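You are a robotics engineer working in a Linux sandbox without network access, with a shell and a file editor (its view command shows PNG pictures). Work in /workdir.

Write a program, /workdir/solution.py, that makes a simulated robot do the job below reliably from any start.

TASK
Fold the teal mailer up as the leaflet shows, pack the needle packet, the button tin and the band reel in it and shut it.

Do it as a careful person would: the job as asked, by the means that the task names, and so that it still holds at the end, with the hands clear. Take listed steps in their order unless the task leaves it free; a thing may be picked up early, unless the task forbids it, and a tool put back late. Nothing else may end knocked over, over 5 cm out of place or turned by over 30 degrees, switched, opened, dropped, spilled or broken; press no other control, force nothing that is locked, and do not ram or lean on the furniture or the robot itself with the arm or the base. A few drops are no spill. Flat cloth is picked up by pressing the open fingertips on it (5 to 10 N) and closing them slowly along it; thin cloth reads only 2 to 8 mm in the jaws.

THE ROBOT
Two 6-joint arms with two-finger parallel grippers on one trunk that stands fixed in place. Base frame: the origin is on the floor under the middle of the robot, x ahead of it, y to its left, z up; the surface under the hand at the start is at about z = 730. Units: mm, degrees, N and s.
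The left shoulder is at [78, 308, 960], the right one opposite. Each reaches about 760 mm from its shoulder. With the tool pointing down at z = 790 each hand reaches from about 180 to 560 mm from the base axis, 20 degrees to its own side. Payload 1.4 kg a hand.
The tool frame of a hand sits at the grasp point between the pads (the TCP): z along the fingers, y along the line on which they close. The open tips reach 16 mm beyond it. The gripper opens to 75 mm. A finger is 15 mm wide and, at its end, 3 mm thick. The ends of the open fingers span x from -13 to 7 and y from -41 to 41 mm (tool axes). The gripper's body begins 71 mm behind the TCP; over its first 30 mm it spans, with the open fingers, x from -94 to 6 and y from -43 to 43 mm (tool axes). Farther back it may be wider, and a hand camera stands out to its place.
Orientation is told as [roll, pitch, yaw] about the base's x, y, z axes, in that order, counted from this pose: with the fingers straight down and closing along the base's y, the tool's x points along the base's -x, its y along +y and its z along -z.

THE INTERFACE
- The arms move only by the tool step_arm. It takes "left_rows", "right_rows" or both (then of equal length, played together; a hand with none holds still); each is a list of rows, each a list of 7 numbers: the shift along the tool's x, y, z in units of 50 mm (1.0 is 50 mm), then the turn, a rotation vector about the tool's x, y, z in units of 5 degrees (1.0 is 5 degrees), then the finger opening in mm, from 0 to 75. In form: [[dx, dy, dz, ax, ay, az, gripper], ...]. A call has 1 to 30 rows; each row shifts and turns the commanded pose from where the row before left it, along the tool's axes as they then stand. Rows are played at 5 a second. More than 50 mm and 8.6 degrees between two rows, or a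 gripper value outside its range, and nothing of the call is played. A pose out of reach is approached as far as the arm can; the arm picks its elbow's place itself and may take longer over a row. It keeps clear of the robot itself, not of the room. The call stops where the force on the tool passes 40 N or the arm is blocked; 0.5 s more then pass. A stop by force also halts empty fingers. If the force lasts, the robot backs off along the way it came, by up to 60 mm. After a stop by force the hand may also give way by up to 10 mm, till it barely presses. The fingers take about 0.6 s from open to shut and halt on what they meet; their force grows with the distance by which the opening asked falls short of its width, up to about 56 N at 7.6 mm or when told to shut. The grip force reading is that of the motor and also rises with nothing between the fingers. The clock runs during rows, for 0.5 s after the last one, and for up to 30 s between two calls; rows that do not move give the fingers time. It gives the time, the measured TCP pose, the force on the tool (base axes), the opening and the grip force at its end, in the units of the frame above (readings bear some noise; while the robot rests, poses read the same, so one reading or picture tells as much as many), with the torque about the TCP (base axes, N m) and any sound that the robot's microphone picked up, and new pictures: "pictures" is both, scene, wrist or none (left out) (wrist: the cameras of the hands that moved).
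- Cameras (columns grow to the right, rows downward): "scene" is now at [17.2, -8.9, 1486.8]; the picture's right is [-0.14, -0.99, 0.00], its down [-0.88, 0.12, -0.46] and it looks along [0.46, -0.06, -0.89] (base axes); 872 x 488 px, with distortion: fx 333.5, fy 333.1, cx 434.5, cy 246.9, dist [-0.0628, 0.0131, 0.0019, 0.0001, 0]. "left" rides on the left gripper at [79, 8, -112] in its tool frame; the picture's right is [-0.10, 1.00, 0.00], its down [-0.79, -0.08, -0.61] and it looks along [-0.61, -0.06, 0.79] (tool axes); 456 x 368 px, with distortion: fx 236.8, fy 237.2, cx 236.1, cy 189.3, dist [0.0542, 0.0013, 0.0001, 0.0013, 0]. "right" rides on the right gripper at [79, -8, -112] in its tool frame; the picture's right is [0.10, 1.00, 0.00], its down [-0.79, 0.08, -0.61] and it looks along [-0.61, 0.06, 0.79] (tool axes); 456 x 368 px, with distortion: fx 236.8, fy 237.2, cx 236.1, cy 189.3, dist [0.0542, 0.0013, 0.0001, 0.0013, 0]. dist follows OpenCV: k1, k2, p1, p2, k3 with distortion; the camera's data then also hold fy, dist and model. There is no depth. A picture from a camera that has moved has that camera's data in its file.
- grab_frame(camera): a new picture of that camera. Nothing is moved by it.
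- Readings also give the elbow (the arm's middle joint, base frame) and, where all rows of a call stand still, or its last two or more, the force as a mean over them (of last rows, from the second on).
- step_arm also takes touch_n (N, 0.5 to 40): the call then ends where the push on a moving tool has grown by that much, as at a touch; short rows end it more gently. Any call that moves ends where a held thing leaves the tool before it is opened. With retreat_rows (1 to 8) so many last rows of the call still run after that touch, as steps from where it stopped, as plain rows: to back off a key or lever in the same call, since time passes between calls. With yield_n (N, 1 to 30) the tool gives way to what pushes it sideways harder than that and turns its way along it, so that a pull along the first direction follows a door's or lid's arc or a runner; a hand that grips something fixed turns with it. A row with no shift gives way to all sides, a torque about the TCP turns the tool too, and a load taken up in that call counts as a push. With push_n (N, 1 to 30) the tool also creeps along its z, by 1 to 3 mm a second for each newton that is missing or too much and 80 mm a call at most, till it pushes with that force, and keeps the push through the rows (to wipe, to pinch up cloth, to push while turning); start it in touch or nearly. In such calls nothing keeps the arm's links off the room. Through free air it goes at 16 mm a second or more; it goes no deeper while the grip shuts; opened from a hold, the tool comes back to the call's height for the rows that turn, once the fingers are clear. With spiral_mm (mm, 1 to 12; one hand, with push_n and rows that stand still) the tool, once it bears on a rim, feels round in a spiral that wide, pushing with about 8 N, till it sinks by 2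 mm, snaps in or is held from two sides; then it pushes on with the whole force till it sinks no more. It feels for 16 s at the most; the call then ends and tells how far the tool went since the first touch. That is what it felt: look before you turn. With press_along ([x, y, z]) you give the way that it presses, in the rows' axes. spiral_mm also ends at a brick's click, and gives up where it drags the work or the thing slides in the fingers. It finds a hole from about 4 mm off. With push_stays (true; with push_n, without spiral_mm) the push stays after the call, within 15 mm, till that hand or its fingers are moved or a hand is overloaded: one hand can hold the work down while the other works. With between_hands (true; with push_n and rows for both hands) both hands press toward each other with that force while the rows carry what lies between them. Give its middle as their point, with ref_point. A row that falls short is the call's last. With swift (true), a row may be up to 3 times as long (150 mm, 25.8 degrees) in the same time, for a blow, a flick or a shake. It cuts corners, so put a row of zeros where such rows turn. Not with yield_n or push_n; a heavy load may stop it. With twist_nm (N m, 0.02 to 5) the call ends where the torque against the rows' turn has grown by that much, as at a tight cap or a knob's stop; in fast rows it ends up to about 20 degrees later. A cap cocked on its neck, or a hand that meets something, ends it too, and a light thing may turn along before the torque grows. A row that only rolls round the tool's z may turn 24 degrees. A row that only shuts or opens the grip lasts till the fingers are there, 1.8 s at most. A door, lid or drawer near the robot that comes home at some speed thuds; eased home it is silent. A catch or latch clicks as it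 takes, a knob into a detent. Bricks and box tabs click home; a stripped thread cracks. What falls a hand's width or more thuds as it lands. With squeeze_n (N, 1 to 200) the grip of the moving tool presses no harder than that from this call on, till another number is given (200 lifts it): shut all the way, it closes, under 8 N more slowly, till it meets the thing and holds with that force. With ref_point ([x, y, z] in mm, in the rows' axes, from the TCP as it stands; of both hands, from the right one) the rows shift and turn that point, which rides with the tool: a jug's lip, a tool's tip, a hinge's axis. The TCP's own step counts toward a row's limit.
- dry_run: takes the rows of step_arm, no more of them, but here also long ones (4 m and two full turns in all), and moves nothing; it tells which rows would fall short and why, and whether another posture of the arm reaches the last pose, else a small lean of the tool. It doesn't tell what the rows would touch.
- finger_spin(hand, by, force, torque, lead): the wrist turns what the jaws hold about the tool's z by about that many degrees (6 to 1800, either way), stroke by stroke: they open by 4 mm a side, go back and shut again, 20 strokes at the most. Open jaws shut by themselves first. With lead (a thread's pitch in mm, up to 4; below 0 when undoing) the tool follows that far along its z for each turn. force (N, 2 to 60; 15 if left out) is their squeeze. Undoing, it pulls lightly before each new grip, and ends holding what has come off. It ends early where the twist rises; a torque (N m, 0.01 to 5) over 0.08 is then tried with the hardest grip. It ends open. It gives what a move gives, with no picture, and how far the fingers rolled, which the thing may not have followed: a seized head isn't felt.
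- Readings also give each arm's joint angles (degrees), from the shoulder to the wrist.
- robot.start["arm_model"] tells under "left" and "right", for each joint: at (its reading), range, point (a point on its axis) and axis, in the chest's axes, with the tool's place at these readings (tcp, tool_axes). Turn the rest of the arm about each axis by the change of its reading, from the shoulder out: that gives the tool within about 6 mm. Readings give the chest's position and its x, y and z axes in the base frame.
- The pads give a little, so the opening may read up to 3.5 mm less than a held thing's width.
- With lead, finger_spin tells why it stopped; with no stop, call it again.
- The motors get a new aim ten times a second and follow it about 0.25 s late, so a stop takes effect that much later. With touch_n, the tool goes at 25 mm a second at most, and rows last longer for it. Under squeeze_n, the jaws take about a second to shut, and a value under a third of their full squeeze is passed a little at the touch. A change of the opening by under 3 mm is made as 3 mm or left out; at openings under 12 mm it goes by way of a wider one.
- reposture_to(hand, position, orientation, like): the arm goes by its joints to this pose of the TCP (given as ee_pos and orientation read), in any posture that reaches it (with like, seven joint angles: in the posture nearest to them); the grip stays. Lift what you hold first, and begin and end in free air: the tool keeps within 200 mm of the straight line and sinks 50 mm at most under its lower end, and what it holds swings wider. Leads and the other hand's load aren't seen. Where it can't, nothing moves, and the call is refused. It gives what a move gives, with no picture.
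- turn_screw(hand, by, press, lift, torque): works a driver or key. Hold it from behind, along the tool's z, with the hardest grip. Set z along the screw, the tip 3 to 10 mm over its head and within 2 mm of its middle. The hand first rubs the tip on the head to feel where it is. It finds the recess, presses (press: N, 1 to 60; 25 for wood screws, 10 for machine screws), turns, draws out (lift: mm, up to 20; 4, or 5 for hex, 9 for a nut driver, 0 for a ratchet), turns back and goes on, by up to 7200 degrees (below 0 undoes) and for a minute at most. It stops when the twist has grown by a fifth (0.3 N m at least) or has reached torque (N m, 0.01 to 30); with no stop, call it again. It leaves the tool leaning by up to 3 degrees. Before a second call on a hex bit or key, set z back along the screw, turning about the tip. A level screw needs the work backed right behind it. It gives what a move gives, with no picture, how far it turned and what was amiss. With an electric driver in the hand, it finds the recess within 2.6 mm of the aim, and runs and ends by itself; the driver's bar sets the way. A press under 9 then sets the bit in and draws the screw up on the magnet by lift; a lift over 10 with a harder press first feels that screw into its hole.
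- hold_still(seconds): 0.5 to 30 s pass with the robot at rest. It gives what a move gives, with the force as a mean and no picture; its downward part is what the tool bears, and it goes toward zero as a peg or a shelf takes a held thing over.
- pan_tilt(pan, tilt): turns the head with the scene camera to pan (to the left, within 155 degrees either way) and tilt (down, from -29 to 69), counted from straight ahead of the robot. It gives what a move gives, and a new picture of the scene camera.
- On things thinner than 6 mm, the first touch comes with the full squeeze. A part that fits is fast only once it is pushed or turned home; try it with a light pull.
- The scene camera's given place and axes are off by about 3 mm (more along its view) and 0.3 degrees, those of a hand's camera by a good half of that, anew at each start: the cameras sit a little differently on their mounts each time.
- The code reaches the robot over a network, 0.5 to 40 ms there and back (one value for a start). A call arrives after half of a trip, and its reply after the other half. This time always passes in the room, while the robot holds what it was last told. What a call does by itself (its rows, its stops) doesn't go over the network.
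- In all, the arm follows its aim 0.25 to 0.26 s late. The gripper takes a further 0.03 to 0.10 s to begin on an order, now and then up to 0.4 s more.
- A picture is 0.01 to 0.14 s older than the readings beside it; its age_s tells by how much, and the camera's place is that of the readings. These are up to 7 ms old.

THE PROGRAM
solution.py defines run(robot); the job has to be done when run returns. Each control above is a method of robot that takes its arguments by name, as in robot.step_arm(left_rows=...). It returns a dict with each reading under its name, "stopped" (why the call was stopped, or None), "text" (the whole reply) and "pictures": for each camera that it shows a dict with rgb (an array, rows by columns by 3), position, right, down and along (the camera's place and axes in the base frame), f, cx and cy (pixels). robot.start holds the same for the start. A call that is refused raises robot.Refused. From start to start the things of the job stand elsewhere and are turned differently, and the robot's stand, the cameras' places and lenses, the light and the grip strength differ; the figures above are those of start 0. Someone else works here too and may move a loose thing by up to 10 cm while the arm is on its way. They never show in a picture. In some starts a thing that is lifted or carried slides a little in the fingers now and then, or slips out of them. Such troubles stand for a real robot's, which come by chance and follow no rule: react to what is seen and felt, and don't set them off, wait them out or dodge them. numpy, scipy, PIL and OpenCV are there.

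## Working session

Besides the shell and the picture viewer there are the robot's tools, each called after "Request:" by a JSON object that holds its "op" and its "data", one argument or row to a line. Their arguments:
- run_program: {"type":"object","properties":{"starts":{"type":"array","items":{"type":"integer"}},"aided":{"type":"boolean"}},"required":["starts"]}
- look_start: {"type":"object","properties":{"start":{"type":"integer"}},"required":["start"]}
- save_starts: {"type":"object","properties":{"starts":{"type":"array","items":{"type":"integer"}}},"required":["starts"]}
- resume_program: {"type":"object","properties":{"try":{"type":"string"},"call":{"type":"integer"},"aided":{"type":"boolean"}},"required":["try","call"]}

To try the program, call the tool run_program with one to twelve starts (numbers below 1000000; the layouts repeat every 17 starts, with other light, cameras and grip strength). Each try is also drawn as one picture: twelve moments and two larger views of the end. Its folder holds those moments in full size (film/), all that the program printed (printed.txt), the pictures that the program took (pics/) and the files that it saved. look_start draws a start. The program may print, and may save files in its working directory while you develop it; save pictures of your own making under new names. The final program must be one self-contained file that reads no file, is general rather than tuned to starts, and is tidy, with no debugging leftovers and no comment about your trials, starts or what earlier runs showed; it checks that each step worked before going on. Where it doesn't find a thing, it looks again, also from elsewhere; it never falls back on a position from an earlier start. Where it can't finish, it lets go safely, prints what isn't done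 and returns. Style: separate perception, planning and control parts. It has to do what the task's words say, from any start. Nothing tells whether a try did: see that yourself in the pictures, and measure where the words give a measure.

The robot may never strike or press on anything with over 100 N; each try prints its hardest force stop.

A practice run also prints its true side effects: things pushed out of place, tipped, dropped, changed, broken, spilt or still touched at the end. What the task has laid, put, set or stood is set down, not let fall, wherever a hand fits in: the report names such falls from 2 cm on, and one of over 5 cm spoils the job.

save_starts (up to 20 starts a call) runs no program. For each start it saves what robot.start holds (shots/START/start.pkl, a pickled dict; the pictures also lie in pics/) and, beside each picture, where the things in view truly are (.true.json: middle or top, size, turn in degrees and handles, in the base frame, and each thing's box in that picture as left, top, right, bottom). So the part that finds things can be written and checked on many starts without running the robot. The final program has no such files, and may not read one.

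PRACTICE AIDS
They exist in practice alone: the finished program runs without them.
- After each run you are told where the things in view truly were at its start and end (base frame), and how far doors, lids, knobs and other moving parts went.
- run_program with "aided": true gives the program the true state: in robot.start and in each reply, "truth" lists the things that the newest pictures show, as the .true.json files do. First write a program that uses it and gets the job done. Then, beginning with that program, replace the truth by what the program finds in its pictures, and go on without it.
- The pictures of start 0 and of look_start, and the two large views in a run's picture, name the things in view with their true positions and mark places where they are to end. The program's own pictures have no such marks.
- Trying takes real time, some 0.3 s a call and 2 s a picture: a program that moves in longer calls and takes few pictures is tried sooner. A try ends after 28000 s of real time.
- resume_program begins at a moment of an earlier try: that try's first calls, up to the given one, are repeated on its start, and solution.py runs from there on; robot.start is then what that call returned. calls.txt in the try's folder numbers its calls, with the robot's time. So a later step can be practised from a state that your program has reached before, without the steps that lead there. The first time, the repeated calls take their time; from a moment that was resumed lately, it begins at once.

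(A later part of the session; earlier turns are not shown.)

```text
truly, at the end (base frame, mm): frame riser middle [315.0, 516.0, 737.0], turned 90.0 degrees; wing nut middle [385.0, 516.0, 739.0], turned 16.0 degrees; frame riser middle [315.0, 574.0, 737.0], turned 90.0 degrees; wing nut middle [385.0, 574.0, 739.0], turned 4.0 degrees; frame riser middle [315.0, 632.0, 737.0], turned 90.0 degrees; wing nut middle [385.0, 632.0, 739.0], turned -8.0 degrees; heddle block middle [475.0, 615.0, 751.0], turned -84.0 degrees; teal mailer right wall top middle [380.0, -95.0, 795.0], turned to 82.9 degrees (shut 90.0, open 0.0); teal mailer left wall top middle [380.0, 86.0, 795.0], turned to 80.2 degrees (shut 90.0, open 0.0); teal mailer right outer wall middle [380.0, -98.0, 763.0], turned to 89.6 degrees (shut 90.0, open 0.0); teal mailer right inner wall middle [380.0, -91.0, 764.0], turned to 96.4 degrees (shut 90.0, open 0.0); teal mailer right lid wing middle [382.0, -86.0, 769.0], turned to 89.6 degrees (shut 90.0, open 0.0); teal mailer left outer wall middle [380.0, 89.0, 763.0], turned to 89.6 degrees (shut 90.0, open 0.0); wound shuttle middle [560.0, 605.0, 739.0], turned -93.0 degrees; heddle block middle [475.0, 680.0, 751.0], turned -96.0 degrees; teal mailer left inner wall middle [380.0, 82.0, 765.0], turned to 99.1 degrees (shut 90.0, open 0.0)
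truly, parts that move: teal mailer left front ear turns from 90 (shut) to 0 (open) degrees: -0 at the start, -25.3 to 147.6 on the way, 89.5 at the end; teal mailer left outer wall turns from 90 (shut) to 0 (open) degrees: -0 at the start, -2.4 to 90.4 on the way, 89.6 at the end; teal mailer front wall turns from 90 (shut) to 0 (open) degrees: 0 at the start, 0 to 148.1 on the way, 89.4 at the end; teal mailer left wall top turns from 90 (shut) to 0 (open) degrees: 0 at the start, -0.9 to 98.4 on the way, 80.2 at the end; teal mailer left inner wall turns from 90 (shut) to 0 (open) degrees: 0 at the start, -0.1 to 109.6 on the way, 99.1 at the end; teal mailer left back ear turns from 90 (shut) to 0 (open) degrees: 0 at the start, -34.4 to 144.9 on the way, 89.5 at the end; teal mailer back wall turns from 90 (shut) to 0 (open) degrees: -0 at the start, -0.1 to 150.5 on the way, 91 at the end; teal mailer right front ear turns from 90 (shut) to 0 (open) degrees: -0 at the start, -25.3 to 146.8 on the way, 89.5 at the end
The mailer is folded, packed and shut.

start 309: the program ran to its end; ended at 608 s after 292 calls; force stops 0; side effects: none; picture: runs/090_start309/film.png
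truly, at the start (base frame, mm): teal mailer middle [383.0, 81.0, 731.0], turned -59.0 degrees; needle packet middle [554.0, -309.0, 738.0], turned -90.0 degrees; teal mailer inside top [387.0, 83.0, 733.0], turned -59.0 degrees; button tin middle [416.0, 369.0, 738.0], turned 20.0 degrees; band reel middle [426.0, -190.0, 738.0], turned 31.0 degrees; teal mailer left outer wall middle [320.0, 189.0, 731.0], turned to -0.0 degrees (shut 90.0, open 0.0); teal mailer left back ear middle [398.0, 222.0, 731.0], turned to 0.0 degrees (shut 90.0, open 0.0); teal mailer left wall top middle [302.0, 218.0, 731.0], turned to 0.0 degrees (shut 90.0, open 0.0); teal mailer left inner wall middle [284.0, 248.0, 731.0], turned to 0.0 degrees (shut 90.0, open 0.0); teal mailer left front ear middle [253.0, 136.0, 731.0], turned to -0.0 degrees (shut 90.0, open 0.0); teal mailer back wall middle [457.0, 125.0, 731.0], turned to -0.0 degrees (shut 90.0, open 0.0); teal mailer front wall middle [310.0, 38.0, 731.0], turned to 0.0 degrees (shut 90.0, open 0.0); teal mailer left lid wing middle [476.0, 258.0, 731.0], turned to 0.0 degrees (shut 90.0, open 0.0); teal mailer lid middle [529.0, 168.0, 731.0], turned to -0.0 degrees (shut 90.0, open 0.0); teal mailer right back ear middle [514.0, 26.0, 731.0], turned to 0.0 degrees (shut 90.0, open 0.0); teal mailer right outer wall middle [447.0, -26.0, 731.0], turned to -0.0 degrees (shut 90.0, open 0.0)
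truly, at the end (base frame, mm): teal mailer middle [383.0, 81.0, 731.0], turned -59.0 degrees; needle packet middle [554.0, -309.0, 738.0], turned -90.0 degrees; teal mailer inside top [387.0, 83.0, 733.0], turned -59.0 degrees; button tin middle [416.0, 369.0, 738.0], turned 20.0 degrees; band reel middle [426.0, -190.0, 738.0], turned 31.0 degrees; frame riser middle [315.0, 566.0, 737.0], turned 90.0 degrees; teal mailer left inner wall middle [284.0, 248.0, 731.0], turned to 0.0 degrees (shut 90.0, open 0.0); wing nut middle [385.0, 566.0, 739.0], turned 16.0 degrees; teal mailer left wall top middle [302.0, 218.0, 731.0], turned to 0.0 degrees (shut 90.0, open 0.0); teal mailer left back ear middle [398.0, 222.0, 731.0], turned to 0.0 degrees (shut 90.0, open 0.0); teal mailer left lid wing middle [476.0, 258.0, 731.0], turned to 0.0 degrees (shut 90.0, open 0.0); teal mailer left outer wall middle [320.0, 189.0, 731.0], turned to -0.0 degrees (shut 90.0, open 0.0); frame riser middle [315.0, 624.0, 737.0], turned 90.0 degrees; wing nut middle [385.0, 624.0, 739.0], turned 4.0 degrees; frame riser middle [315.0, 682.0, 737.0], turned 90.0 degrees; teal mailer left front ear middle [253.0, 136.0, 731.0], turned to -0.0 degrees (shut 90.0, open 0.0)
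truly, parts that move: teal mailer left outer wall turns from 90 (shut) to 0 (open) degrees: -0 at the start, -0 to -0 on the way, -0 at the end; teal mailer left back ear turns from 90 (shut) to 0 (open) degrees: 0 at the start, 0 to 0 on the way, 0 at the end; teal mailer left wall top turns from 90 (shut) to 0 (open) degrees: 0 at the start, 0 to 0 on the way, 0 at the end; teal mailer left inner wall turns from 90 (shut) to 0 (open) degrees: 0 at the start, 0 to 0 on the way, 0 at the end; teal mailer left front ear turns from 90 (shut) to 0 (open) degrees: -0 at the start, -0 to -0 on the way, -0 at the end; teal mailer back wall turns from 90 (shut) to 0 (open) degrees: -0 at the start, -0 to -0 on the way, -0 at the end; teal mailer front wall turns from 90 (shut) to 0 (open) degrees: 0 at the start, 0 to 0 on the way, 0 at the end; teal mailer left lid wing turns from 90 (shut) to 0 (open) degrees: 0 at the start, 0 to 0 on the way, 0 at the end
too few pictures show the blank well; trying again
too few pictures show the blank well; trying again
too few pictures show the blank well; trying again
too few pictures show the blank well; trying again
too few pictures show the blank well; trying again
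too few pictures show the blank well; giving up
Stopped: no try is left. Not done: find the mailer and calibrate the arms; put the blank in place; fold the back wall up; fold the front wall up; fold the left front ear in; fold the right front ear in; fold the left back ear in; fold the right back ear in; roll the left side wall over; roll the right side wall over; pack the needle packet, the button tin and the band reel; fold the tuck flap; fold the left wing; fold the right wing; shut the lid

start 310: the program ran to its end; ended at 1100 s after 586 calls; force stops 0; side effects: none; picture: runs/090_start310/film.png
truly, at the start (base frame, mm): teal mailer middle [330.0, -22.0, 731.0], turned -107.0 degrees; needle packet middle [533.0, -307.0, 738.0], turned 104.0 degrees; teal mailer inside top [334.0, -23.0, 733.0], turned -107.0 degrees; button tin middle [312.0, 326.0, 738.0], turned 47.0 degrees; band reel middle [325.0, -375.0, 738.0], turned 74.0 degrees; teal mailer left front ear middle [282.0, 111.0, 731.0], turned to -0.0 degrees (shut 90.0, open 0.0); teal mailer left outer wall middle [366.0, 97.0, 731.0], turned to -0.0 degrees (shut 90.0, open 0.0); teal mailer left wall top middle [376.0, 131.0, 731.0], turned to 0.0 degrees (shut 90.0, open 0.0); teal mailer left inner wall middle [386.0, 163.0, 731.0], turned to 0.0 degrees (shut 90.0, open 0.0); teal mailer front wall middle [248.0, 3.0, 731.0], turned to 0.0 degrees (shut 90.0, open 0.0); teal mailer left back ear middle [443.0, 62.0, 731.0], turned to 0.0 degrees (shut 90.0, open 0.0); teal mailer right wall top middle [283.0, -175.0, 731.0], turned to 0.0 degrees (shut 90.0, open 0.0); teal mailer right outer wall middle [293.0, -142.0, 731.0], turned to -0.0 degrees (shut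 90.0, open 0.0); teal mailer right inner wall middle [273.0, -208.0, 731.0], turned to 0.0 degrees (shut 90.0, open 0.0); teal mailer back wall middle [412.0, -47.0, 731.0], turned to -0.0 degrees (shut 90.0, open 0.0); teal mailer right back ear middle [377.0, -156.0, 731.0], turned to 0.0 degrees (shut 90.0, open 0.0)
truly, at the end (base frame, mm): wing nut middle [285.0, 516.0, 739.0], turned 16.0 degrees; frame riser middle [215.0, 516.0, 737.0], turned 90.0 degrees; wing nut middle [285.0, 574.0, 739.0], turned 4.0 degrees; heddle block middle [375.0, 615.0, 751.0], turned -84.0 degrees; frame riser middle [215.0, 574.0, 737.0], turned 90.0 degrees; wound shuttle middle [460.0, 605.0, 739.0], turned -93.0 degrees; wing nut middle [285.0, 632.0, 739.0], turned -8.0 degrees; teal mailer left wall top middle [373.0, 96.0, 795.0], turned to 81.4 degrees (shut 90.0, open 0.0); heddle block middle [375.0, 680.0, 751.0], turned -96.0 degrees; teal mailer right wall top middle [370.0, -85.0, 795.0], turned to 80.6 degrees (shut 90.0, open 0.0); teal mailer left outer wall middle [373.0, 99.0, 763.0], turned to 89.6 degrees (shut 90.0, open 0.0); teal mailer left inner wall middle [373.0, 92.0, 765.0], turned to 97.9 degrees (shut 90.0, open 0.0); teal mailer right outer wall middle [370.0, -88.0, 763.0], turned to 89.6 degrees (shut 90.0, open 0.0); teal mailer right inner wall middle [370.0, -81.0, 765.0], turned to 98.7 degrees (shut 90.0, open 0.0); teal mailer lid middle [372.0, 5.0, 792.0], turned to 91.3 degrees (shut 90.0, open 0.0); teal mailer front wall middle [317.0, 6.0, 763.0], turned to 89.2 degrees (shut 90.0, open 0.0)
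truly, parts that move: teal mailer left front ear turns from 90 (shut) to 0 (open) degrees: -0 at the start, -28.1 to 144.8 on the way, 89.5 at the end; teal mailer left outer wall turns from 90 (shut) to 0 (open) degrees: -0 at the start, -0.1 to 90.4 on the way, 89.6 at the end; teal mailer left wall top turns from 90 (shut) to 0 (open) degrees: 0 at the start, -0.8 to 98.3 on the way, 81.4 at the end; teal mailer left inner wall turns from 90 (shut) to 0 (open) degrees: 0 at the start, 0 to 110.2 on the way, 97.9 at the end; teal mailer front wall turns from 90 (shut) to 0 (open) degrees: 0 at the start, 0 to 149.3 on the way, 89.2 at the end; teal mailer left back ear turns from 90 (shut) to 0 (open) degrees: 0 at the start, -32.7 to 143.5 on the way, 89.5 at the end; teal mailer right wall top turns from 90 (shut) to 0 (open) degrees: 0 at the start, -0.8 to 98.2 on the way, 80.6 at the end; teal mailer right outer wall turns from 90 (shut) to 0 (open) degrees: -0 at the start, -2.2 to 90.4 on the way, 89.6 at the end
The mailer is folded, packed and shut.

start 311: the program ran to its end; ended at 1141 s after 599 calls; force stops 0; side effects: none; picture: runs/090_start311/film.png
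truly, at the start (base frame, mm): teal mailer middle [407.0, 7.0, 731.0], turned -65.0 degrees; needle packet middle [602.0, -166.0, 738.0], turned 145.0 degrees; teal mailer inside top [410.0, 8.0, 733.0], turned -65.0 degrees; button tin middle [417.0, 273.0, 738.0], turned 78.0 degrees; band reel middle [289.0, -283.0, 738.0], turned -112.0 degrees; teal mailer left front ear middle [283.0, 75.0, 731.0], turned to -0.0 degrees (shut 90.0, open 0.0); teal mailer left wall top middle [340.0, 152.0, 731.0], turned to 0.0 degrees (shut 90.0, open 0.0); teal mailer left outer wall middle [354.0, 120.0, 731.0], turned to -0.0 degrees (shut 90.0, open 0.0); teal mailer left inner wall middle [325.0, 183.0, 731.0], turned to 0.0 degrees (shut 90.0, open 0.0); teal mailer right front ear middle [378.0, -132.0, 731.0], turned to -0.0 degrees (shut 90.0, open 0.0); teal mailer front wall middle [329.0, -29.0, 731.0], turned to 0.0 degrees (shut 90.0, open 0.0); teal mailer right outer wall middle [459.0, -107.0, 731.0], turned to -0.0 degrees (shut 90.0, open 0.0); teal mailer left back ear middle [435.0, 145.0, 731.0], turned to 0.0 degrees (shut 90.0, open 0.0); teal mailer right wall top middle [473.0, -139.0, 731.0], turned to 0.0 degrees (shut 90.0, open 0.0); teal mailer right inner wall middle [488.0, -170.0, 731.0], turned to 0.0 degrees (shut 90.0, open 0.0); teal mailer back wall middle [484.0, 42.0, 731.0], turned to -0.0 degrees (shut 90.0, open 0.0)
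truly, at the end (base frame, mm): frame riser middle [315.0, 516.0, 737.0], turned 90.0 degrees; wing nut middle [385.0, 516.0, 739.0], turned 16.0 degrees; frame riser middle [315.0, 574.0, 737.0], turned 90.0 degrees; wing nut middle [385.0, 574.0, 739.0], turned 4.0 degrees; frame riser middle [315.0, 632.0, 737.0], turned 90.0 degrees; wing nut middle [385.0, 632.0, 739.0], turned -8.0 degrees; heddle block middle [475.0, 615.0, 751.0], turned -84.0 degrees; teal mailer left wall top middle [373.0, 91.0, 795.0], turned to 80.3 degrees (shut 90.0, open 0.0); teal mailer right wall top middle [376.0, -89.0, 795.0], turned to 82.3 degrees (shut 90.0, open 0.0); teal mailer left outer wall middle [373.0, 94.0, 763.0], turned to 89.6 degrees (shut 90.0, open 0.0); teal mailer right outer wall middle [376.0, -93.0, 763.0], turned to 89.6 degrees (shut 90.0, open 0.0); teal mailer left inner wall middle [373.0, 87.0, 765.0], turned to 98.9 degrees (shut 90.0, open 0.0); teal mailer right inner wall middle [375.0, -85.0, 764.0], turned to 97.0 degrees (shut 90.0, open 0.0); wound shuttle middle [560.0, 605.0, 739.0], turned -93.0 degrees; heddle block middle [475.0, 680.0, 751.0], turned -96.0 degrees; teal mailer lid middle [374.0, 1.0, 792.0], turned to 91.3 degrees (shut 90.0, open 0.0)
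truly, parts that move: teal mailer left front ear turns from 90 (shut) to 0 (open) degrees: -0 at the start, -28.5 to 146.2 on the way, 89.5 at the end; teal mailer left wall top turns from 90 (shut) to 0 (open) degrees: 0 at the start, -0.8 to 98.2 on the way, 80.3 at the end; teal mailer left outer wall turns from 90 (shut) to 0 (open) degrees: -0 at the start, -2.2 to 90.4 on the way, 89.6 at the end; teal mailer left inner wall turns from 90 (shut) to 0 (open) degrees: 0 at the start, 0 to 110.9 on the way, 98.9 at the end; teal mailer right front ear turns from 90 (shut) to 0 (open) degrees: -0 at the start, -28.5 to 145.5 on the way, 89.5 at the end; teal mailer front wall turns from 90 (shut) to 0 (open) degrees: 0 at the start, 0 to 149.3 on the way, 89.2 at the end; teal mailer right outer wall turns from 90 (shut) to 0 (open) degrees: -0 at the start, -0 to 90.4 on the way, 89.6 at the end; teal mailer left back ear turns from 90 (shut) to 0 (open) degrees: 0 at the start, -34.1 to 147.6 on the way, 89.5 at the end
The mailer is folded, packed and shut.
```

```bash
cd /workdir; ls runs | tail -15; ls runs/090_start309 runs/090_start309/pics | head -60; cat runs/090_start309/printed.txt; cmp final.py solution.py && echo same
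```

```text
087_start254
088_start249
089_start249
090_start300
090_start301
090_start302
090_start303
090_start304
090_start305
090_start306
090_start307
090_start308
090_start309
090_start310
090_start311
runs/090_start309:
calls.txt
film
film.png
pics
printed.txt
solution.py

runs/090_start309/pics:
000_left.json
000_left.png
000_right.json
000_right.png
000_scene.json
000_scene.png
004_scene.json
004_scene.png
005_scene.json
005_scene.png
006_scene.json
006_scene.png
007_scene.json
007_scene.png
010_left.json
010_left.png
012_left.json
012_left.png
015_left.json
015_left.png
018_left.json
018_left.png
020_left.json
020_left.png
023_left.json
023_left.png
025_left.json
025_left.png
028_left.json
028_left.png
033_right.json
033_right.png
035_right.json
035_right.png
038_right.json
038_right.png
042_right.json
042_right.png
044_right.json
044_right.png
047_right.json
047_right.png
049_right.json
049_right.png
052_right.json
052_right.png
055_scene.json
055_scene.png
066_scene.json
066_scene.png
067_scene.json
too few pictures show the blank well; trying again
too few pictures show the blank well; trying again
too few pictures show the blank well; trying again
too few pictures show the blank well; trying again
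too few pictures show the blank well; trying again
too few pictures show the blank well; giving up
Stopped: no try is left. Not done: find the mailer and calibrate the arms; put the blank in place; fold the back wall up; fold the front wall up; fold the left front ear in; fold the right front ear in; fold the left back ear in; fold the right back ear in; roll the left side wall over; roll the right side wall over; pack the needle packet, the button tin and the band reel; fold the tuck flap; fold the left wing; fold the right wing; shut the lid
same
```

```bash
cd /workdir; wc -l src/*.py; cat src/b_zcal.py
```

```text
   246 src/a_geometry.py
   331 src/b_perception.py
   137 src/b_things.py
    96 src/b_zcal.py
   249 src/c_control.py
   307 src/d_planning.py
   586 src/e_skills.py
   138 src/f_things.py
   300 src/g_job.py
  2390 total


class ArmErrors:
    """How an arm truly stands at given joint angles.

    The values are six joint offsets, a shift and a tilt of the whole arm, and a shift and a turn
    of its camera's seat.  The shift counts from the TCP's place in the usual posture.
    """

    MEAN = np.array([0, 0, 0.2, -0.5, -0.6, 0, 0, 0, 0, 0, -1, 0, 0, 0, 0, 0, -0.15, 0])
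    SPREAD = np.array([0.8, 0.4, 0.4, 2.5, 2, 2.2, 3.5, 3, 2, 0.3, 0.35, 0.2, 2, 1.5, 1.5, 0.2, 0.2, 0.15])
    SAG = np.array([0, 0.06, 0.07, 0.38, 1.0, 0])
    USUAL = np.array([0.0, 25, 80, 72, 90, 0])

    def __init__(self, chain, values=MEAN):
        self.chain, self.offset, self.seat = chain, values[:6], values[12:]
        self.tilt, self.shift = rot(values[9:12]), np.zeros(3)
        self.shift = chain.pose(self.USUAL)[0] + values[6:9] - self.tool_pose(self.USUAL)[0]

    def bend(self, q):
        return self.offset + self.SAG * self.chain.gravity(q)

    def tool_pose(self, q):
        p, R = self.chain.pose(q + self.bend(q))
        return self.tilt @ p + self.shift, self.tilt @ R

    def spheres(self, q, opening):
        centres, radii = self.chain.spheres(q + self.bend(q), opening)
        return centres @ self.tilt.T + self.shift, radii

    def joints_for(self, p, R, seed=None):
        """The joint angles at which the TCP truly has this pose, and the error left."""
        q, error = self.chain.solve(self.tilt.T @ (p - self.shift), self.tilt.T @ R,
                                    None if seed is None else seed + self.offset)
        return q - self.bend(q - self.offset), error


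Shot = collections.namedtuple("Shot", "camera joints seat")
Shot.__doc__ = "How a picture was taken: `seat` is the camera's told place and axes, for a hand's in tool axes."


class Calibration:
    """The errors of both arms and of the head camera, found from pictures of the flat blank."""

    MEAN = np.r_[ArmErrors.MEAN, ArmErrors.MEAN, np.zeros(6)]
    SPREAD = np.r_[ArmErrors.SPREAD, ArmErrors.SPREAD, 3, 3, 7, 0.3, 0.3, 0.3]
    MODEL_NOISE = np.diag([0.3, 0.3, 0.3, 0.06, 0.06, 0.06]) ** 2

    def __init__(self, chains, values=MEAN):
        self.chains, self.values = chains, values
        self.arms = {LEFT: ArmErrors(chains[LEFT], values[:18]), RIGHT: ArmErrors(chains[RIGHT], values[18:36])}

    def camera_pose(self, shot):
        if shot.camera == HEAD:
            seat = self.values[36:]
            return shot.seat[0] + shot.seat[1] @ seat[:3], shot.seat[1] @ rot(seat[3:])
        (p, R), seat = self.arms[shot.camera].tool_pose(shot.joints), self.arms[shot.camera].seat
        return p + R @ (shot.seat[0] + seat[:3]), R @ rot(seat[3:]) @ shot.seat[1]

    def refined(self, sightings, blanks):
        """The calibration and the blank's poses that fit best.

        A sighting is (number of the blank's pose, view, the blank as it appears there, information).
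        """
        weights = [np.linalg.cholesky(np.linalg.inv(4 * np.linalg.inv(sighting[3]) + self.MODEL_NOISE)).T
                   for sighting in sightings]

        def unpack(x):
            moves = x[len(self.MEAN):].reshape(-1, 3)
            return (Calibration(self.chains, self.MEAN + self.SPREAD * x[:len(self.MEAN)]),
                    [b.but(x=b["x"] + dx, y=b["y"] + dy, yaw=b.yaw + turn) for b, (dx, dy, turn) in zip(blanks, moves)])

        def misfit(x):
            calibration, poses = unpack(x)
            misses = [x[:len(self.MEAN)], x[len(self.MEAN):] / 100]
            for (number, view, apparent, _), weight in zip(sightings, weights):
                position, axes = calibration.camera_pose(view.shot)
                turn = view.axes @ axes.T
                shift = view.position + turn @ (poses[number].origin - position) - apparent.origin
                tilt = rot(-Z * apparent.yaw) @ rot_vector(turn @ poses[number].axes @ apparent.axes.T)
                miss = weight @ np.r_[shift, tilt]
                misses.append(miss / (1 + miss @ miss / 16) ** 0.25)
            return np.concatenate(misses)

        start = np.r_[(self.values - self.MEAN) / self.SPREAD, np.zeros(3 * len(blanks))]
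        return unpack(least_squares(misfit, start, max_nfev=8).x)


def sight_blank(view, blank):
    """Where the flat blank appears in this view and how sharply that is known, or None."""
    spread = {"x": 30, "y": 30, "z": 30, "roll": 6, "pitch": 6, "yaw": 6}
    fits = [fit_mailer([view], guess, spread, (16, 8, 4, 2.5, 2.5, 2.5))
            for guess in (blank, search_mailer(view, blank, range(-6, 7, 3), 60))]
    apparent, information = max(fits, key=lambda fit: agreement([view], fit[0])[1])
    count, share = agreement([view], apparent)
    return (apparent, information) if count > 80 and share > 0.7 else None
```

```bash
cd /workdir; cat src/b_perception.py
```

```text
# --------------------------------------------------------------------------- perception

FINGER_HULL = [(9, -2, 18), (9, 5, 18), (-7, -2, 18), (-7, 5, 18), (9, -2, -68), (12, 26, -62), (9, 22, -85),
               (-85, -2, -62), (-85, 26, -62)]
PALM_HULL = [(x, y, z) for x, z in ((10, -65), (-98, -65), (25, -100)) for y in (-48, 48)]
PLATFORM_HULL = [(x, y, PLATFORM_TOP) for x in (0, PLATFORM_EDGE + 4) for y in (-350, 350)]


class View:
    """An undistorted picture with its camera, and a map of how teal each pixel is."""

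    def __init__(self, picture, position, axes):
        self.K = np.array([[picture["f"], 0, picture["cx"]], [0, picture.get("fy", picture["f"]), picture["cy"]],
                           [0, 0, 1.0]])
        self.position, self.axes = position, axes
        rgb = np.asarray(picture["rgb"], np.float32)
        self.size = rgb.shape[1], rgb.shape[0]
        maps = cv2.initUndistortRectifyMap(self.K, np.array(picture.get("dist", [0] * 5), float), None, self.K,
                                           self.size, cv2.CV_32FC1)
        self.rgb = cv2.remap(rgb, *maps, cv2.INTER_CUBIC).clip(0, 255)
        self.clear = cv2.erode(cv2.remap(np.ones(rgb.shape[:2], np.uint8), *maps, cv2.INTER_NEAREST),
                               np.ones((5, 5), np.uint8), borderValue=0)
        smooth = cv2.GaussianBlur(self.rgb, (0, 0), 0.5)
        cyan = (smooth[..., 1] + smooth[..., 2]) / 2
        chroma = cyan - smooth[..., 0]
        purity = ((chroma / (cyan + smooth[..., 0] + 10) - 0.06) / 0.3).clip(0, 1)
        nearby = cv2.dilate(chroma * (purity > 0.7), np.ones((5, 5), np.uint8))
        self.teal = np.maximum(purity ** 2, np.where(nearby > 15, chroma / np.maximum(nearby, 15), 0).clip(0, 1))

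    def in_camera(self, points):
        return (np.asarray(points, float) - self.position) @ self.axes

    def pixels(self, in_camera):
        image = in_camera @ self.K.T
        return image[..., :2] / np.maximum(image[..., 2:], 1e-3)

    def project(self, points):
        return self.pixels(self.in_camera(points))

    def on_plane(self, pixel, height):
        ray = self.axes @ np.linalg.solve(self.K, [*pixel, 1.0])
        return self.position + ray * (height - self.position[2]) / ray[2]

    def hide(self, centres, radii):
        """Mark what lies behind these spheres as unseen."""
        centres = self.in_camera(centres)
        for centre, pixel, radius in zip(centres, self.pixels(centres), radii):
            if centre[2] > radius + 10 and np.abs(pixel).max() < 3000:
                size = self.K[0, 0] * radius * norm(centre) / centre[2] ** 2
                cv2.circle(self.clear, tuple(int(round(c)) for c in pixel), int(size + 1), 0, -1)

    def hide_gripper(self, p, R, opening):
        """Mark what lies behind the fingers and the palm of a gripper with this TCP pose as unseen."""
        fingers = [[(x, f * (opening / 2 + y), z) for x, y, z in FINGER_HULL] for f in (-1, 1)]
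        for hull in (*fingers, PALM_HULL):
            self.hide_hull(np.array(hull) @ R.T + p)

    def hide_hull(self, corners):
        corners = self.in_camera(corners)
        if corners[:, 2].min() > 5:
            cv2.fillConvexPoly(self.clear, cv2.convexHull(self.pixels(corners).clip(-3000, 3000).astype(np.int32)), 0)

    def from_above(self, image, height, grid):
        """The image laid out on a level plane; rows run along the base's x, columns along its y."""
        pixels = self.project(np.dstack([*grid, np.full_like(grid[0], height)])).astype(np.float32)
        return cv2.remap(image.astype(np.float32), pixels[..., 0], pixels[..., 1], cv2.INTER_LINEAR)


def told_pose(picture):
    """The camera's place and axes as the robot tells them."""
    u, _, vt = np.linalg.svd(np.array([picture["right"], picture["down"], picture["along"]], float).T)
    return np.array(picture["position"], float), u @ vt


def _outline_pieces(length=6.0):
    """Short pieces of all panel outlines: panel number, both ends, and whether the card is cut there."""
    creases = {name: [PANELS[name][1:3]] * (PANELS[name][0] is not None)
               + [child[1:3] for child in PANELS.values() if child[0] == name] for name in PANELS}
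    pieces = []
    for number, (name, (_, _, _, outline)) in enumerate(PANELS.items()):
        outline = np.array(outline, float)
        for a, b in zip(outline, np.roll(outline, -1, 0)):
            ends = np.linspace(a, b, max(1, round(norm(b - a) / length)) + 1)
            cut = not any(abs((a - p) @ d) + abs((b - p) @ d) < 0.1 for p, d in creases[name])
            pieces += [(number, *p, 0, *q, 0, cut) for p, q in zip(ends, ends[1:])
                       if not (name == "front" and cut and abs(p[0] + q[0]) / 2 < THUMB_NOTCH)]
    pieces = np.array(pieces, float)
    return pieces[:, 0].astype(int), pieces[:, 1:4], pieces[:, 4:7], pieces[:, 7] > 0


PIECE_PANEL, PIECE_START, PIECE_END, PIECE_CUT = _outline_pieces()
PANEL_NAMES = list(PANELS)
OUTLINES = [np.c_[np.array(panel[3], float), np.zeros(len(panel[3]))] for panel in PANELS.values()]


def panels_in_camera(view, mailer):
    """Axes and origins of all panels in the camera's frame."""
    frames = list(panel_frames(mailer.folds).values())
    return (view.axes.T @ mailer.axes @ np.array([R for R, _ in frames]),
            view.in_camera(mailer.world([t for _, t in frames])))


def place_pieces(frames, flat):
    return np.einsum("nij,nj->ni", frames[0][PIECE_PANEL], flat) + frames[1][PIECE_PANEL]


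def unhidden(frames, points):
    """Which of the pieces' points (camera frame) no other panel covers."""
    seen = points[:, 2] > 30
    for number, (R, t, outline) in enumerate(zip(*frames, OUTLINES)):
        share = (t @ R[:, 2]) / (points @ R[:, 2] + 1e-9)
        hit = (points * share[:, None] - t) @ R[:, :2]
        edges = np.roll(outline, -1, 0) - outline
        sides = hit @ np.array([-edges[:, 1], edges[:, 0]]) - (outline[:, 1] * edges[:, 0] - outline[:, 0] * edges[:, 1])
        inside = (sides > 0).all(1) | (sides < 0).all(1)
        seen &= ~(inside & (share > 0) & ((1 - share) * points[:, 2] > 2.5) & (PIECE_PANEL != number))
    return seen


def clip_near(polygon, near=25.0):
    kept = []
    for a, b in zip(polygon, np.roll(polygon, -1, 0)):
        if a[2] > near:
            kept.append(a)
        if (a[2] > near) != (b[2] > near):
            kept.append(a + (b - a) * (near - a[2]) / (b[2] - a[2]))
    return np.array(kept)


def draw_mailer(view, mailer, zoom=3):
    """The teal map the mailer would give, each piece's lift to its near face, and which pieces show."""
    frames = panels_in_camera(view, mailer)
    facing = -HALF_CARD * np.sign(np.einsum("ni,ni->n", frames[0][:, :, 2], frames[1]))
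    canvas = np.zeros((view.size[1] * zoom, view.size[0] * zoom), np.uint8)

    def fill(polygon, value):
        corners = ((view.pixels(polygon) + 0.5) * zoom - 0.5).clip(-20000, 20000)
        cv2.fillConvexPoly(canvas, (corners * 16).round().astype(np.int32), value, shift=4)

    for R, t, outline, lift in zip(*frames, OUTLINES, facing):
        for face in (lift, 0.0):
            polygon = clip_near((outline + Z * face) @ R.T + t)
            if len(polygon) > 2:
                fill(polygon, 255)
    lift = facing[PIECE_PANEL, None] * Z
    middle = (PIECE_START + PIECE_END) / 2
    seen = unhidden(frames, place_pieces(frames, middle + lift))
    quads = np.stack([place_pieces(frames, flat) for flat in
                      (PIECE_START + lift, PIECE_END + lift, PIECE_END - lift, PIECE_START - lift)], 1)
    outward = np.cross(PIECE_END - PIECE_START, Z)
    outward *= np.sign(np.einsum("ni,ni->n", outward, middle - np.array([o.mean(0) for o in OUTLINES])[PIECE_PANEL]))[:, None]
    toward = np.einsum("ni,ni->n", place_pieces(frames, middle + outward) - quads.mean(1), quads.mean(1)) < 0
    for quad in quads[seen & PIECE_CUT & toward]:
        fill(quad, 0)
    return cv2.resize(canvas, view.size, interpolation=cv2.INTER_AREA).astype(np.float32) / 255, lift, seen


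class Edges:
    """The mailer's visible edges, each sought in the picture along its normal within `reach` pixels."""

    def __init__(self, view, mailer, reach):
        self.view = view
        self.drawn, lift, seen = draw_mailer(view, mailer)
        self.flat = (PIECE_START + PIECE_END) / 2 + lift
        frames = panels_in_camera(view, mailer)
        pixel = view.pixels(place_pieces(frames, self.flat))
        along = view.pixels(place_pieces(frames, PIECE_END + lift)) - pixel
        length = np.linalg.norm(along, axis=1, keepdims=True) + 1e-9
        self.normal = along[:, ::-1] * [1, -1] / length
        step = max(0.5, reach / 10)
        half, shifts = 6, int(round(reach / step))

        def profiles(image, count, blur=0.0):
            image = cv2.GaussianBlur(image, (0, 0), blur) if blur else image
            spots = pixel[:, None] + np.arange(-count, count + 1)[:, None] * step * self.normal[:, None]
            spots = spots.clip(-9999, 9999).astype(np.float32)
            return cv2.remap(image, spots[..., 0], spots[..., 1], cv2.INTER_LINEAR)

        expected = profiles(self.drawn, half, np.hypot(0.7, step * 0.7))
        expected -= expected.mean(1, keepdims=True)
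        power = (expected ** 2).sum(1)
        windows = np.lib.stride_tricks.sliding_window_view
        found = windows(profiles(view.teal, half + shifts, step * 0.7), 2 * half + 1, 1)
        found = found - found.mean(2, keepdims=True)
        product = np.einsum("nsk,nk->ns", found, expected)
        match = product / np.sqrt((power[:, None] + 1e-6) * ((found ** 2).sum(2) + 0.08 * power[:, None] + 0.01))
        clear = windows(profiles(view.clear.astype(np.float32), half + shifts), 2 * half + 1, 1)[..., 2:-2].min(2) > 0.5
        best = (np.where(clear, match, -1) - 0.08 * np.linspace(-1, 1, 2 * shifts + 1) ** 2).argmax(1)
        inner = best.clip(1, 2 * shifts - 1)
        before, peak, after = (match[np.arange(len(best)), inner + k] for k in (-1, 0, 1))
        self.shift = (inner - shifts + (0.5 * (after - before) / np.maximum(2 * peak - before - after, 1e-3))
                      .clip(-1, 1)) * step
        self.target, self.length = pixel + self.shift[:, None] * self.normal, 2 * length[:, 0]
        self.expected = seen & (power > 0.06) & clear[:, shifts] & (length[:, 0] > 0.4)
        self.found = self.expected & (peak > 0.7) & (best == inner)
        self.weight = np.sqrt((power * length[:, 0]).clip(0, 1))[self.found]

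    def share(self):
        """The pixels of edge that each piece stands for; pieces that fall on one another share theirs."""
        target, length, share = self.target[self.expected], self.length[self.expected], np.zeros(len(self.length))
        width = np.maximum(length, 2.0)[:, None]
        crowd = np.exp(-0.5 * ((target[:, None] - target) ** 2).sum(2) / width ** 2) @ length / (2.5 * width[:, 0])
        share[self.expected] = length / np.maximum(crowd, 1)
        return share

    def misses(self, mailer):
        """How many pixels each edge that was found lies from where this mailer would have it."""
        pixel = self.view.pixels(place_pieces(panels_in_camera(self.view, mailer), self.flat))
        return ((pixel - self.target) * self.normal).sum(1)[self.found]


def agreement(views, mailer, names=PANEL_NAMES):
    """How many edge pieces of these panels should show, and the share of them that is in its place."""
    chosen = np.isin(PIECE_PANEL, [PANEL_NAMES.index(name) for name in names])
    expected = in_place = 0
    for edges in (Edges(view, mailer, 2.5) for view in views):
        expected += (chosen & edges.expected).sum()
        in_place += (chosen & edges.found & (np.abs(edges.shift) < 1.3)).sum()
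    return int(expected), in_place / max(1, expected)


def fit_mailer(views, mailer, spread, reaches=(8, 4, 2.5, 2.5)):
    """Refine the values named in `spread` (name: prior deviation); gives the mailer and the information."""
    names, sigma = list(spread), np.array(list(spread.values()), float)
    prior = np.array([mailer[name] for name in names])
    values, information = prior.copy(), np.diag(sigma ** -2)

    def with_values(v):
        return mailer.but(dict(zip(names, v)))

    for reach in reaches:
        edges = [Edges(view, with_values(values), reach) for view in views]
        sureness = np.concatenate([e.weight for e in edges])
        if len(sureness) < 8:
            break
        nudged = [with_values(values + d) for d in np.vstack([np.zeros(len(names)), 0.1 * np.eye(len(names))])]
        misses, *others = [np.concatenate([e.misses(m) for e in edges]) for m in nudged]
        slope = (np.array(others) - misses).T / 0.1
        step = np.zeros(len(names))
        for scale in reach * np.array([1.0, 0.5, 0.3, 0.2, 0.2]):
            weight = (sureness / (1 + ((misses + slope @ step) / scale) ** 2) / max(0.5, reach / 5)) ** 2
            information = slope.T @ (slope * weight[:, None]) + np.diag(sigma ** -2)
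            step = -np.linalg.solve(information, slope.T @ (weight * misses) + (values - prior) / sigma ** 2)
        values = values + step
    return with_values(values), information


def table_grid(cell):
    return np.meshgrid(np.arange(60.0, 900, cell), np.arange(-640.0, 640, cell), indexing="ij")


def search_mailer(view, mailer, turns, distance, cell=5.0):
    """The pose, within a distance and these turns of the given one, whose outline fits the teal best."""
    grid = table_grid(cell)
    seen = view.from_above((2 * view.teal - 1) * view.clear, TABLE, grid)
    reach = int(distance / cell)
    seen = cv2.copyMakeBorder(seen, reach, reach, reach, reach, cv2.BORDER_CONSTANT, value=0)
    best = (-np.inf, mailer)
    for turn in turns:
        turned = mailer.but(yaw=mailer.yaw + turn)
        drawn = view.from_above(draw_mailer(view, turned, 1)[0], TABLE, grid)
        _, score, _, (column, row) = cv2.minMaxLoc(cv2.matchTemplate(seen, drawn, cv2.TM_CCORR))
        if score > best[0]:
            best = (score, turned.but(x=mailer["x"] + (row - reach) * cell, y=mailer["y"] + (column - reach) * cell))
    return best[1]


def likeness(views, mailer):
    """How well a mailer explains the views: edges found, less edges missed and teal out of place."""
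    total = 0.0
    for view in views:
        edges = Edges(view, mailer, 3.0)
        near = edges.found * (1 - 0.1 * edges.shift ** 2)
        total += (2 * near - edges.expected) @ edges.share() - 0.5 * (view.clear * (edges.drawn - view.teal) ** 2).sum()
    return total


def locate_mailer(views, mailer, creases, scans):
    """The mailer's pose and these creases' angles.

    Each scan is a list of changes to the angles; the likeliest change of each is where the fit begins.
    """
    pose = {"x": 8, "y": 8, "yaw": 4}
    spread = {**pose, **dict.fromkeys([*creases, *(name for scan in scans for name in scan[0])], 4)}

    def fitted(guess):
        guess = fit_mailer(views, guess, pose, (6, 3))[0]
        for scan in scans:
            guess = max((guess.but(change) for change in scan), key=lambda m: likeness(views, m))
        return fit_mailer(views, guess, spread, (4, 2.5, 2.5))[0]

    best = fitted(mailer)
    if agreement(views, best)[1] < 0.6:
        moved = fitted(search_mailer(views[0], mailer, range(-32, 33, 4), 130))
        best = max(best, moved, key=lambda m: likeness(views, m))
    return best


def angles(name, low, high):
    """A scan of one crease."""
    return [{name: angle} for angle in np.arange(low, high + 1, 3.5)]


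def wall_angles(wall):
    """A scan of the front or back wall; folding it right over bends both its ears outward."""
    return [{wall: angle, part(LEFT, wall + " ear"): ear, part(RIGHT, wall + " ear"): ear}
            for angle in np.arange(0, 106, 3.5) for ear in ((0, -15, -30) if angle > 70 else (0,))]


def flap_folds(side, outer, top, inner):
    return {part(side, "outer"): outer, part(side, "top"): top, part(side, "inner"): inner}


LATCHED = (90, 81, 98)


def flap_angles(side):
    """A scan of a side flap: flat, raised, rolled and sprung back, or latched."""
    states = [(outer, 0, 0) for outer in range(0, 66, 4)]
    states += itertools.product((42, 50, 58, 66, 78, 90), (15, 35, 55, 75), (10, 40, 62, 80))
    return [flap_folds(side, *state) for state in states + [LATCHED]]


def lid_angles(low, high):
    """A scan of the lid: with the tuck flap free, or with its end on the inside of the front wall."""
    lids = np.arange(low, high + 1, 3.5)
    inside = [(lid, 180 - lid - np.degrees(np.arcsin((105 - 104.5 * np.sin(np.radians(lid))) / 55.5)))
              for lid in lids[lids > 62]]
    return [{"lid": lid, "tuck": tuck} for lid, tuck in (*itertools.product(lids[lids < 80], (56, 66, 76)), *inside)]
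```

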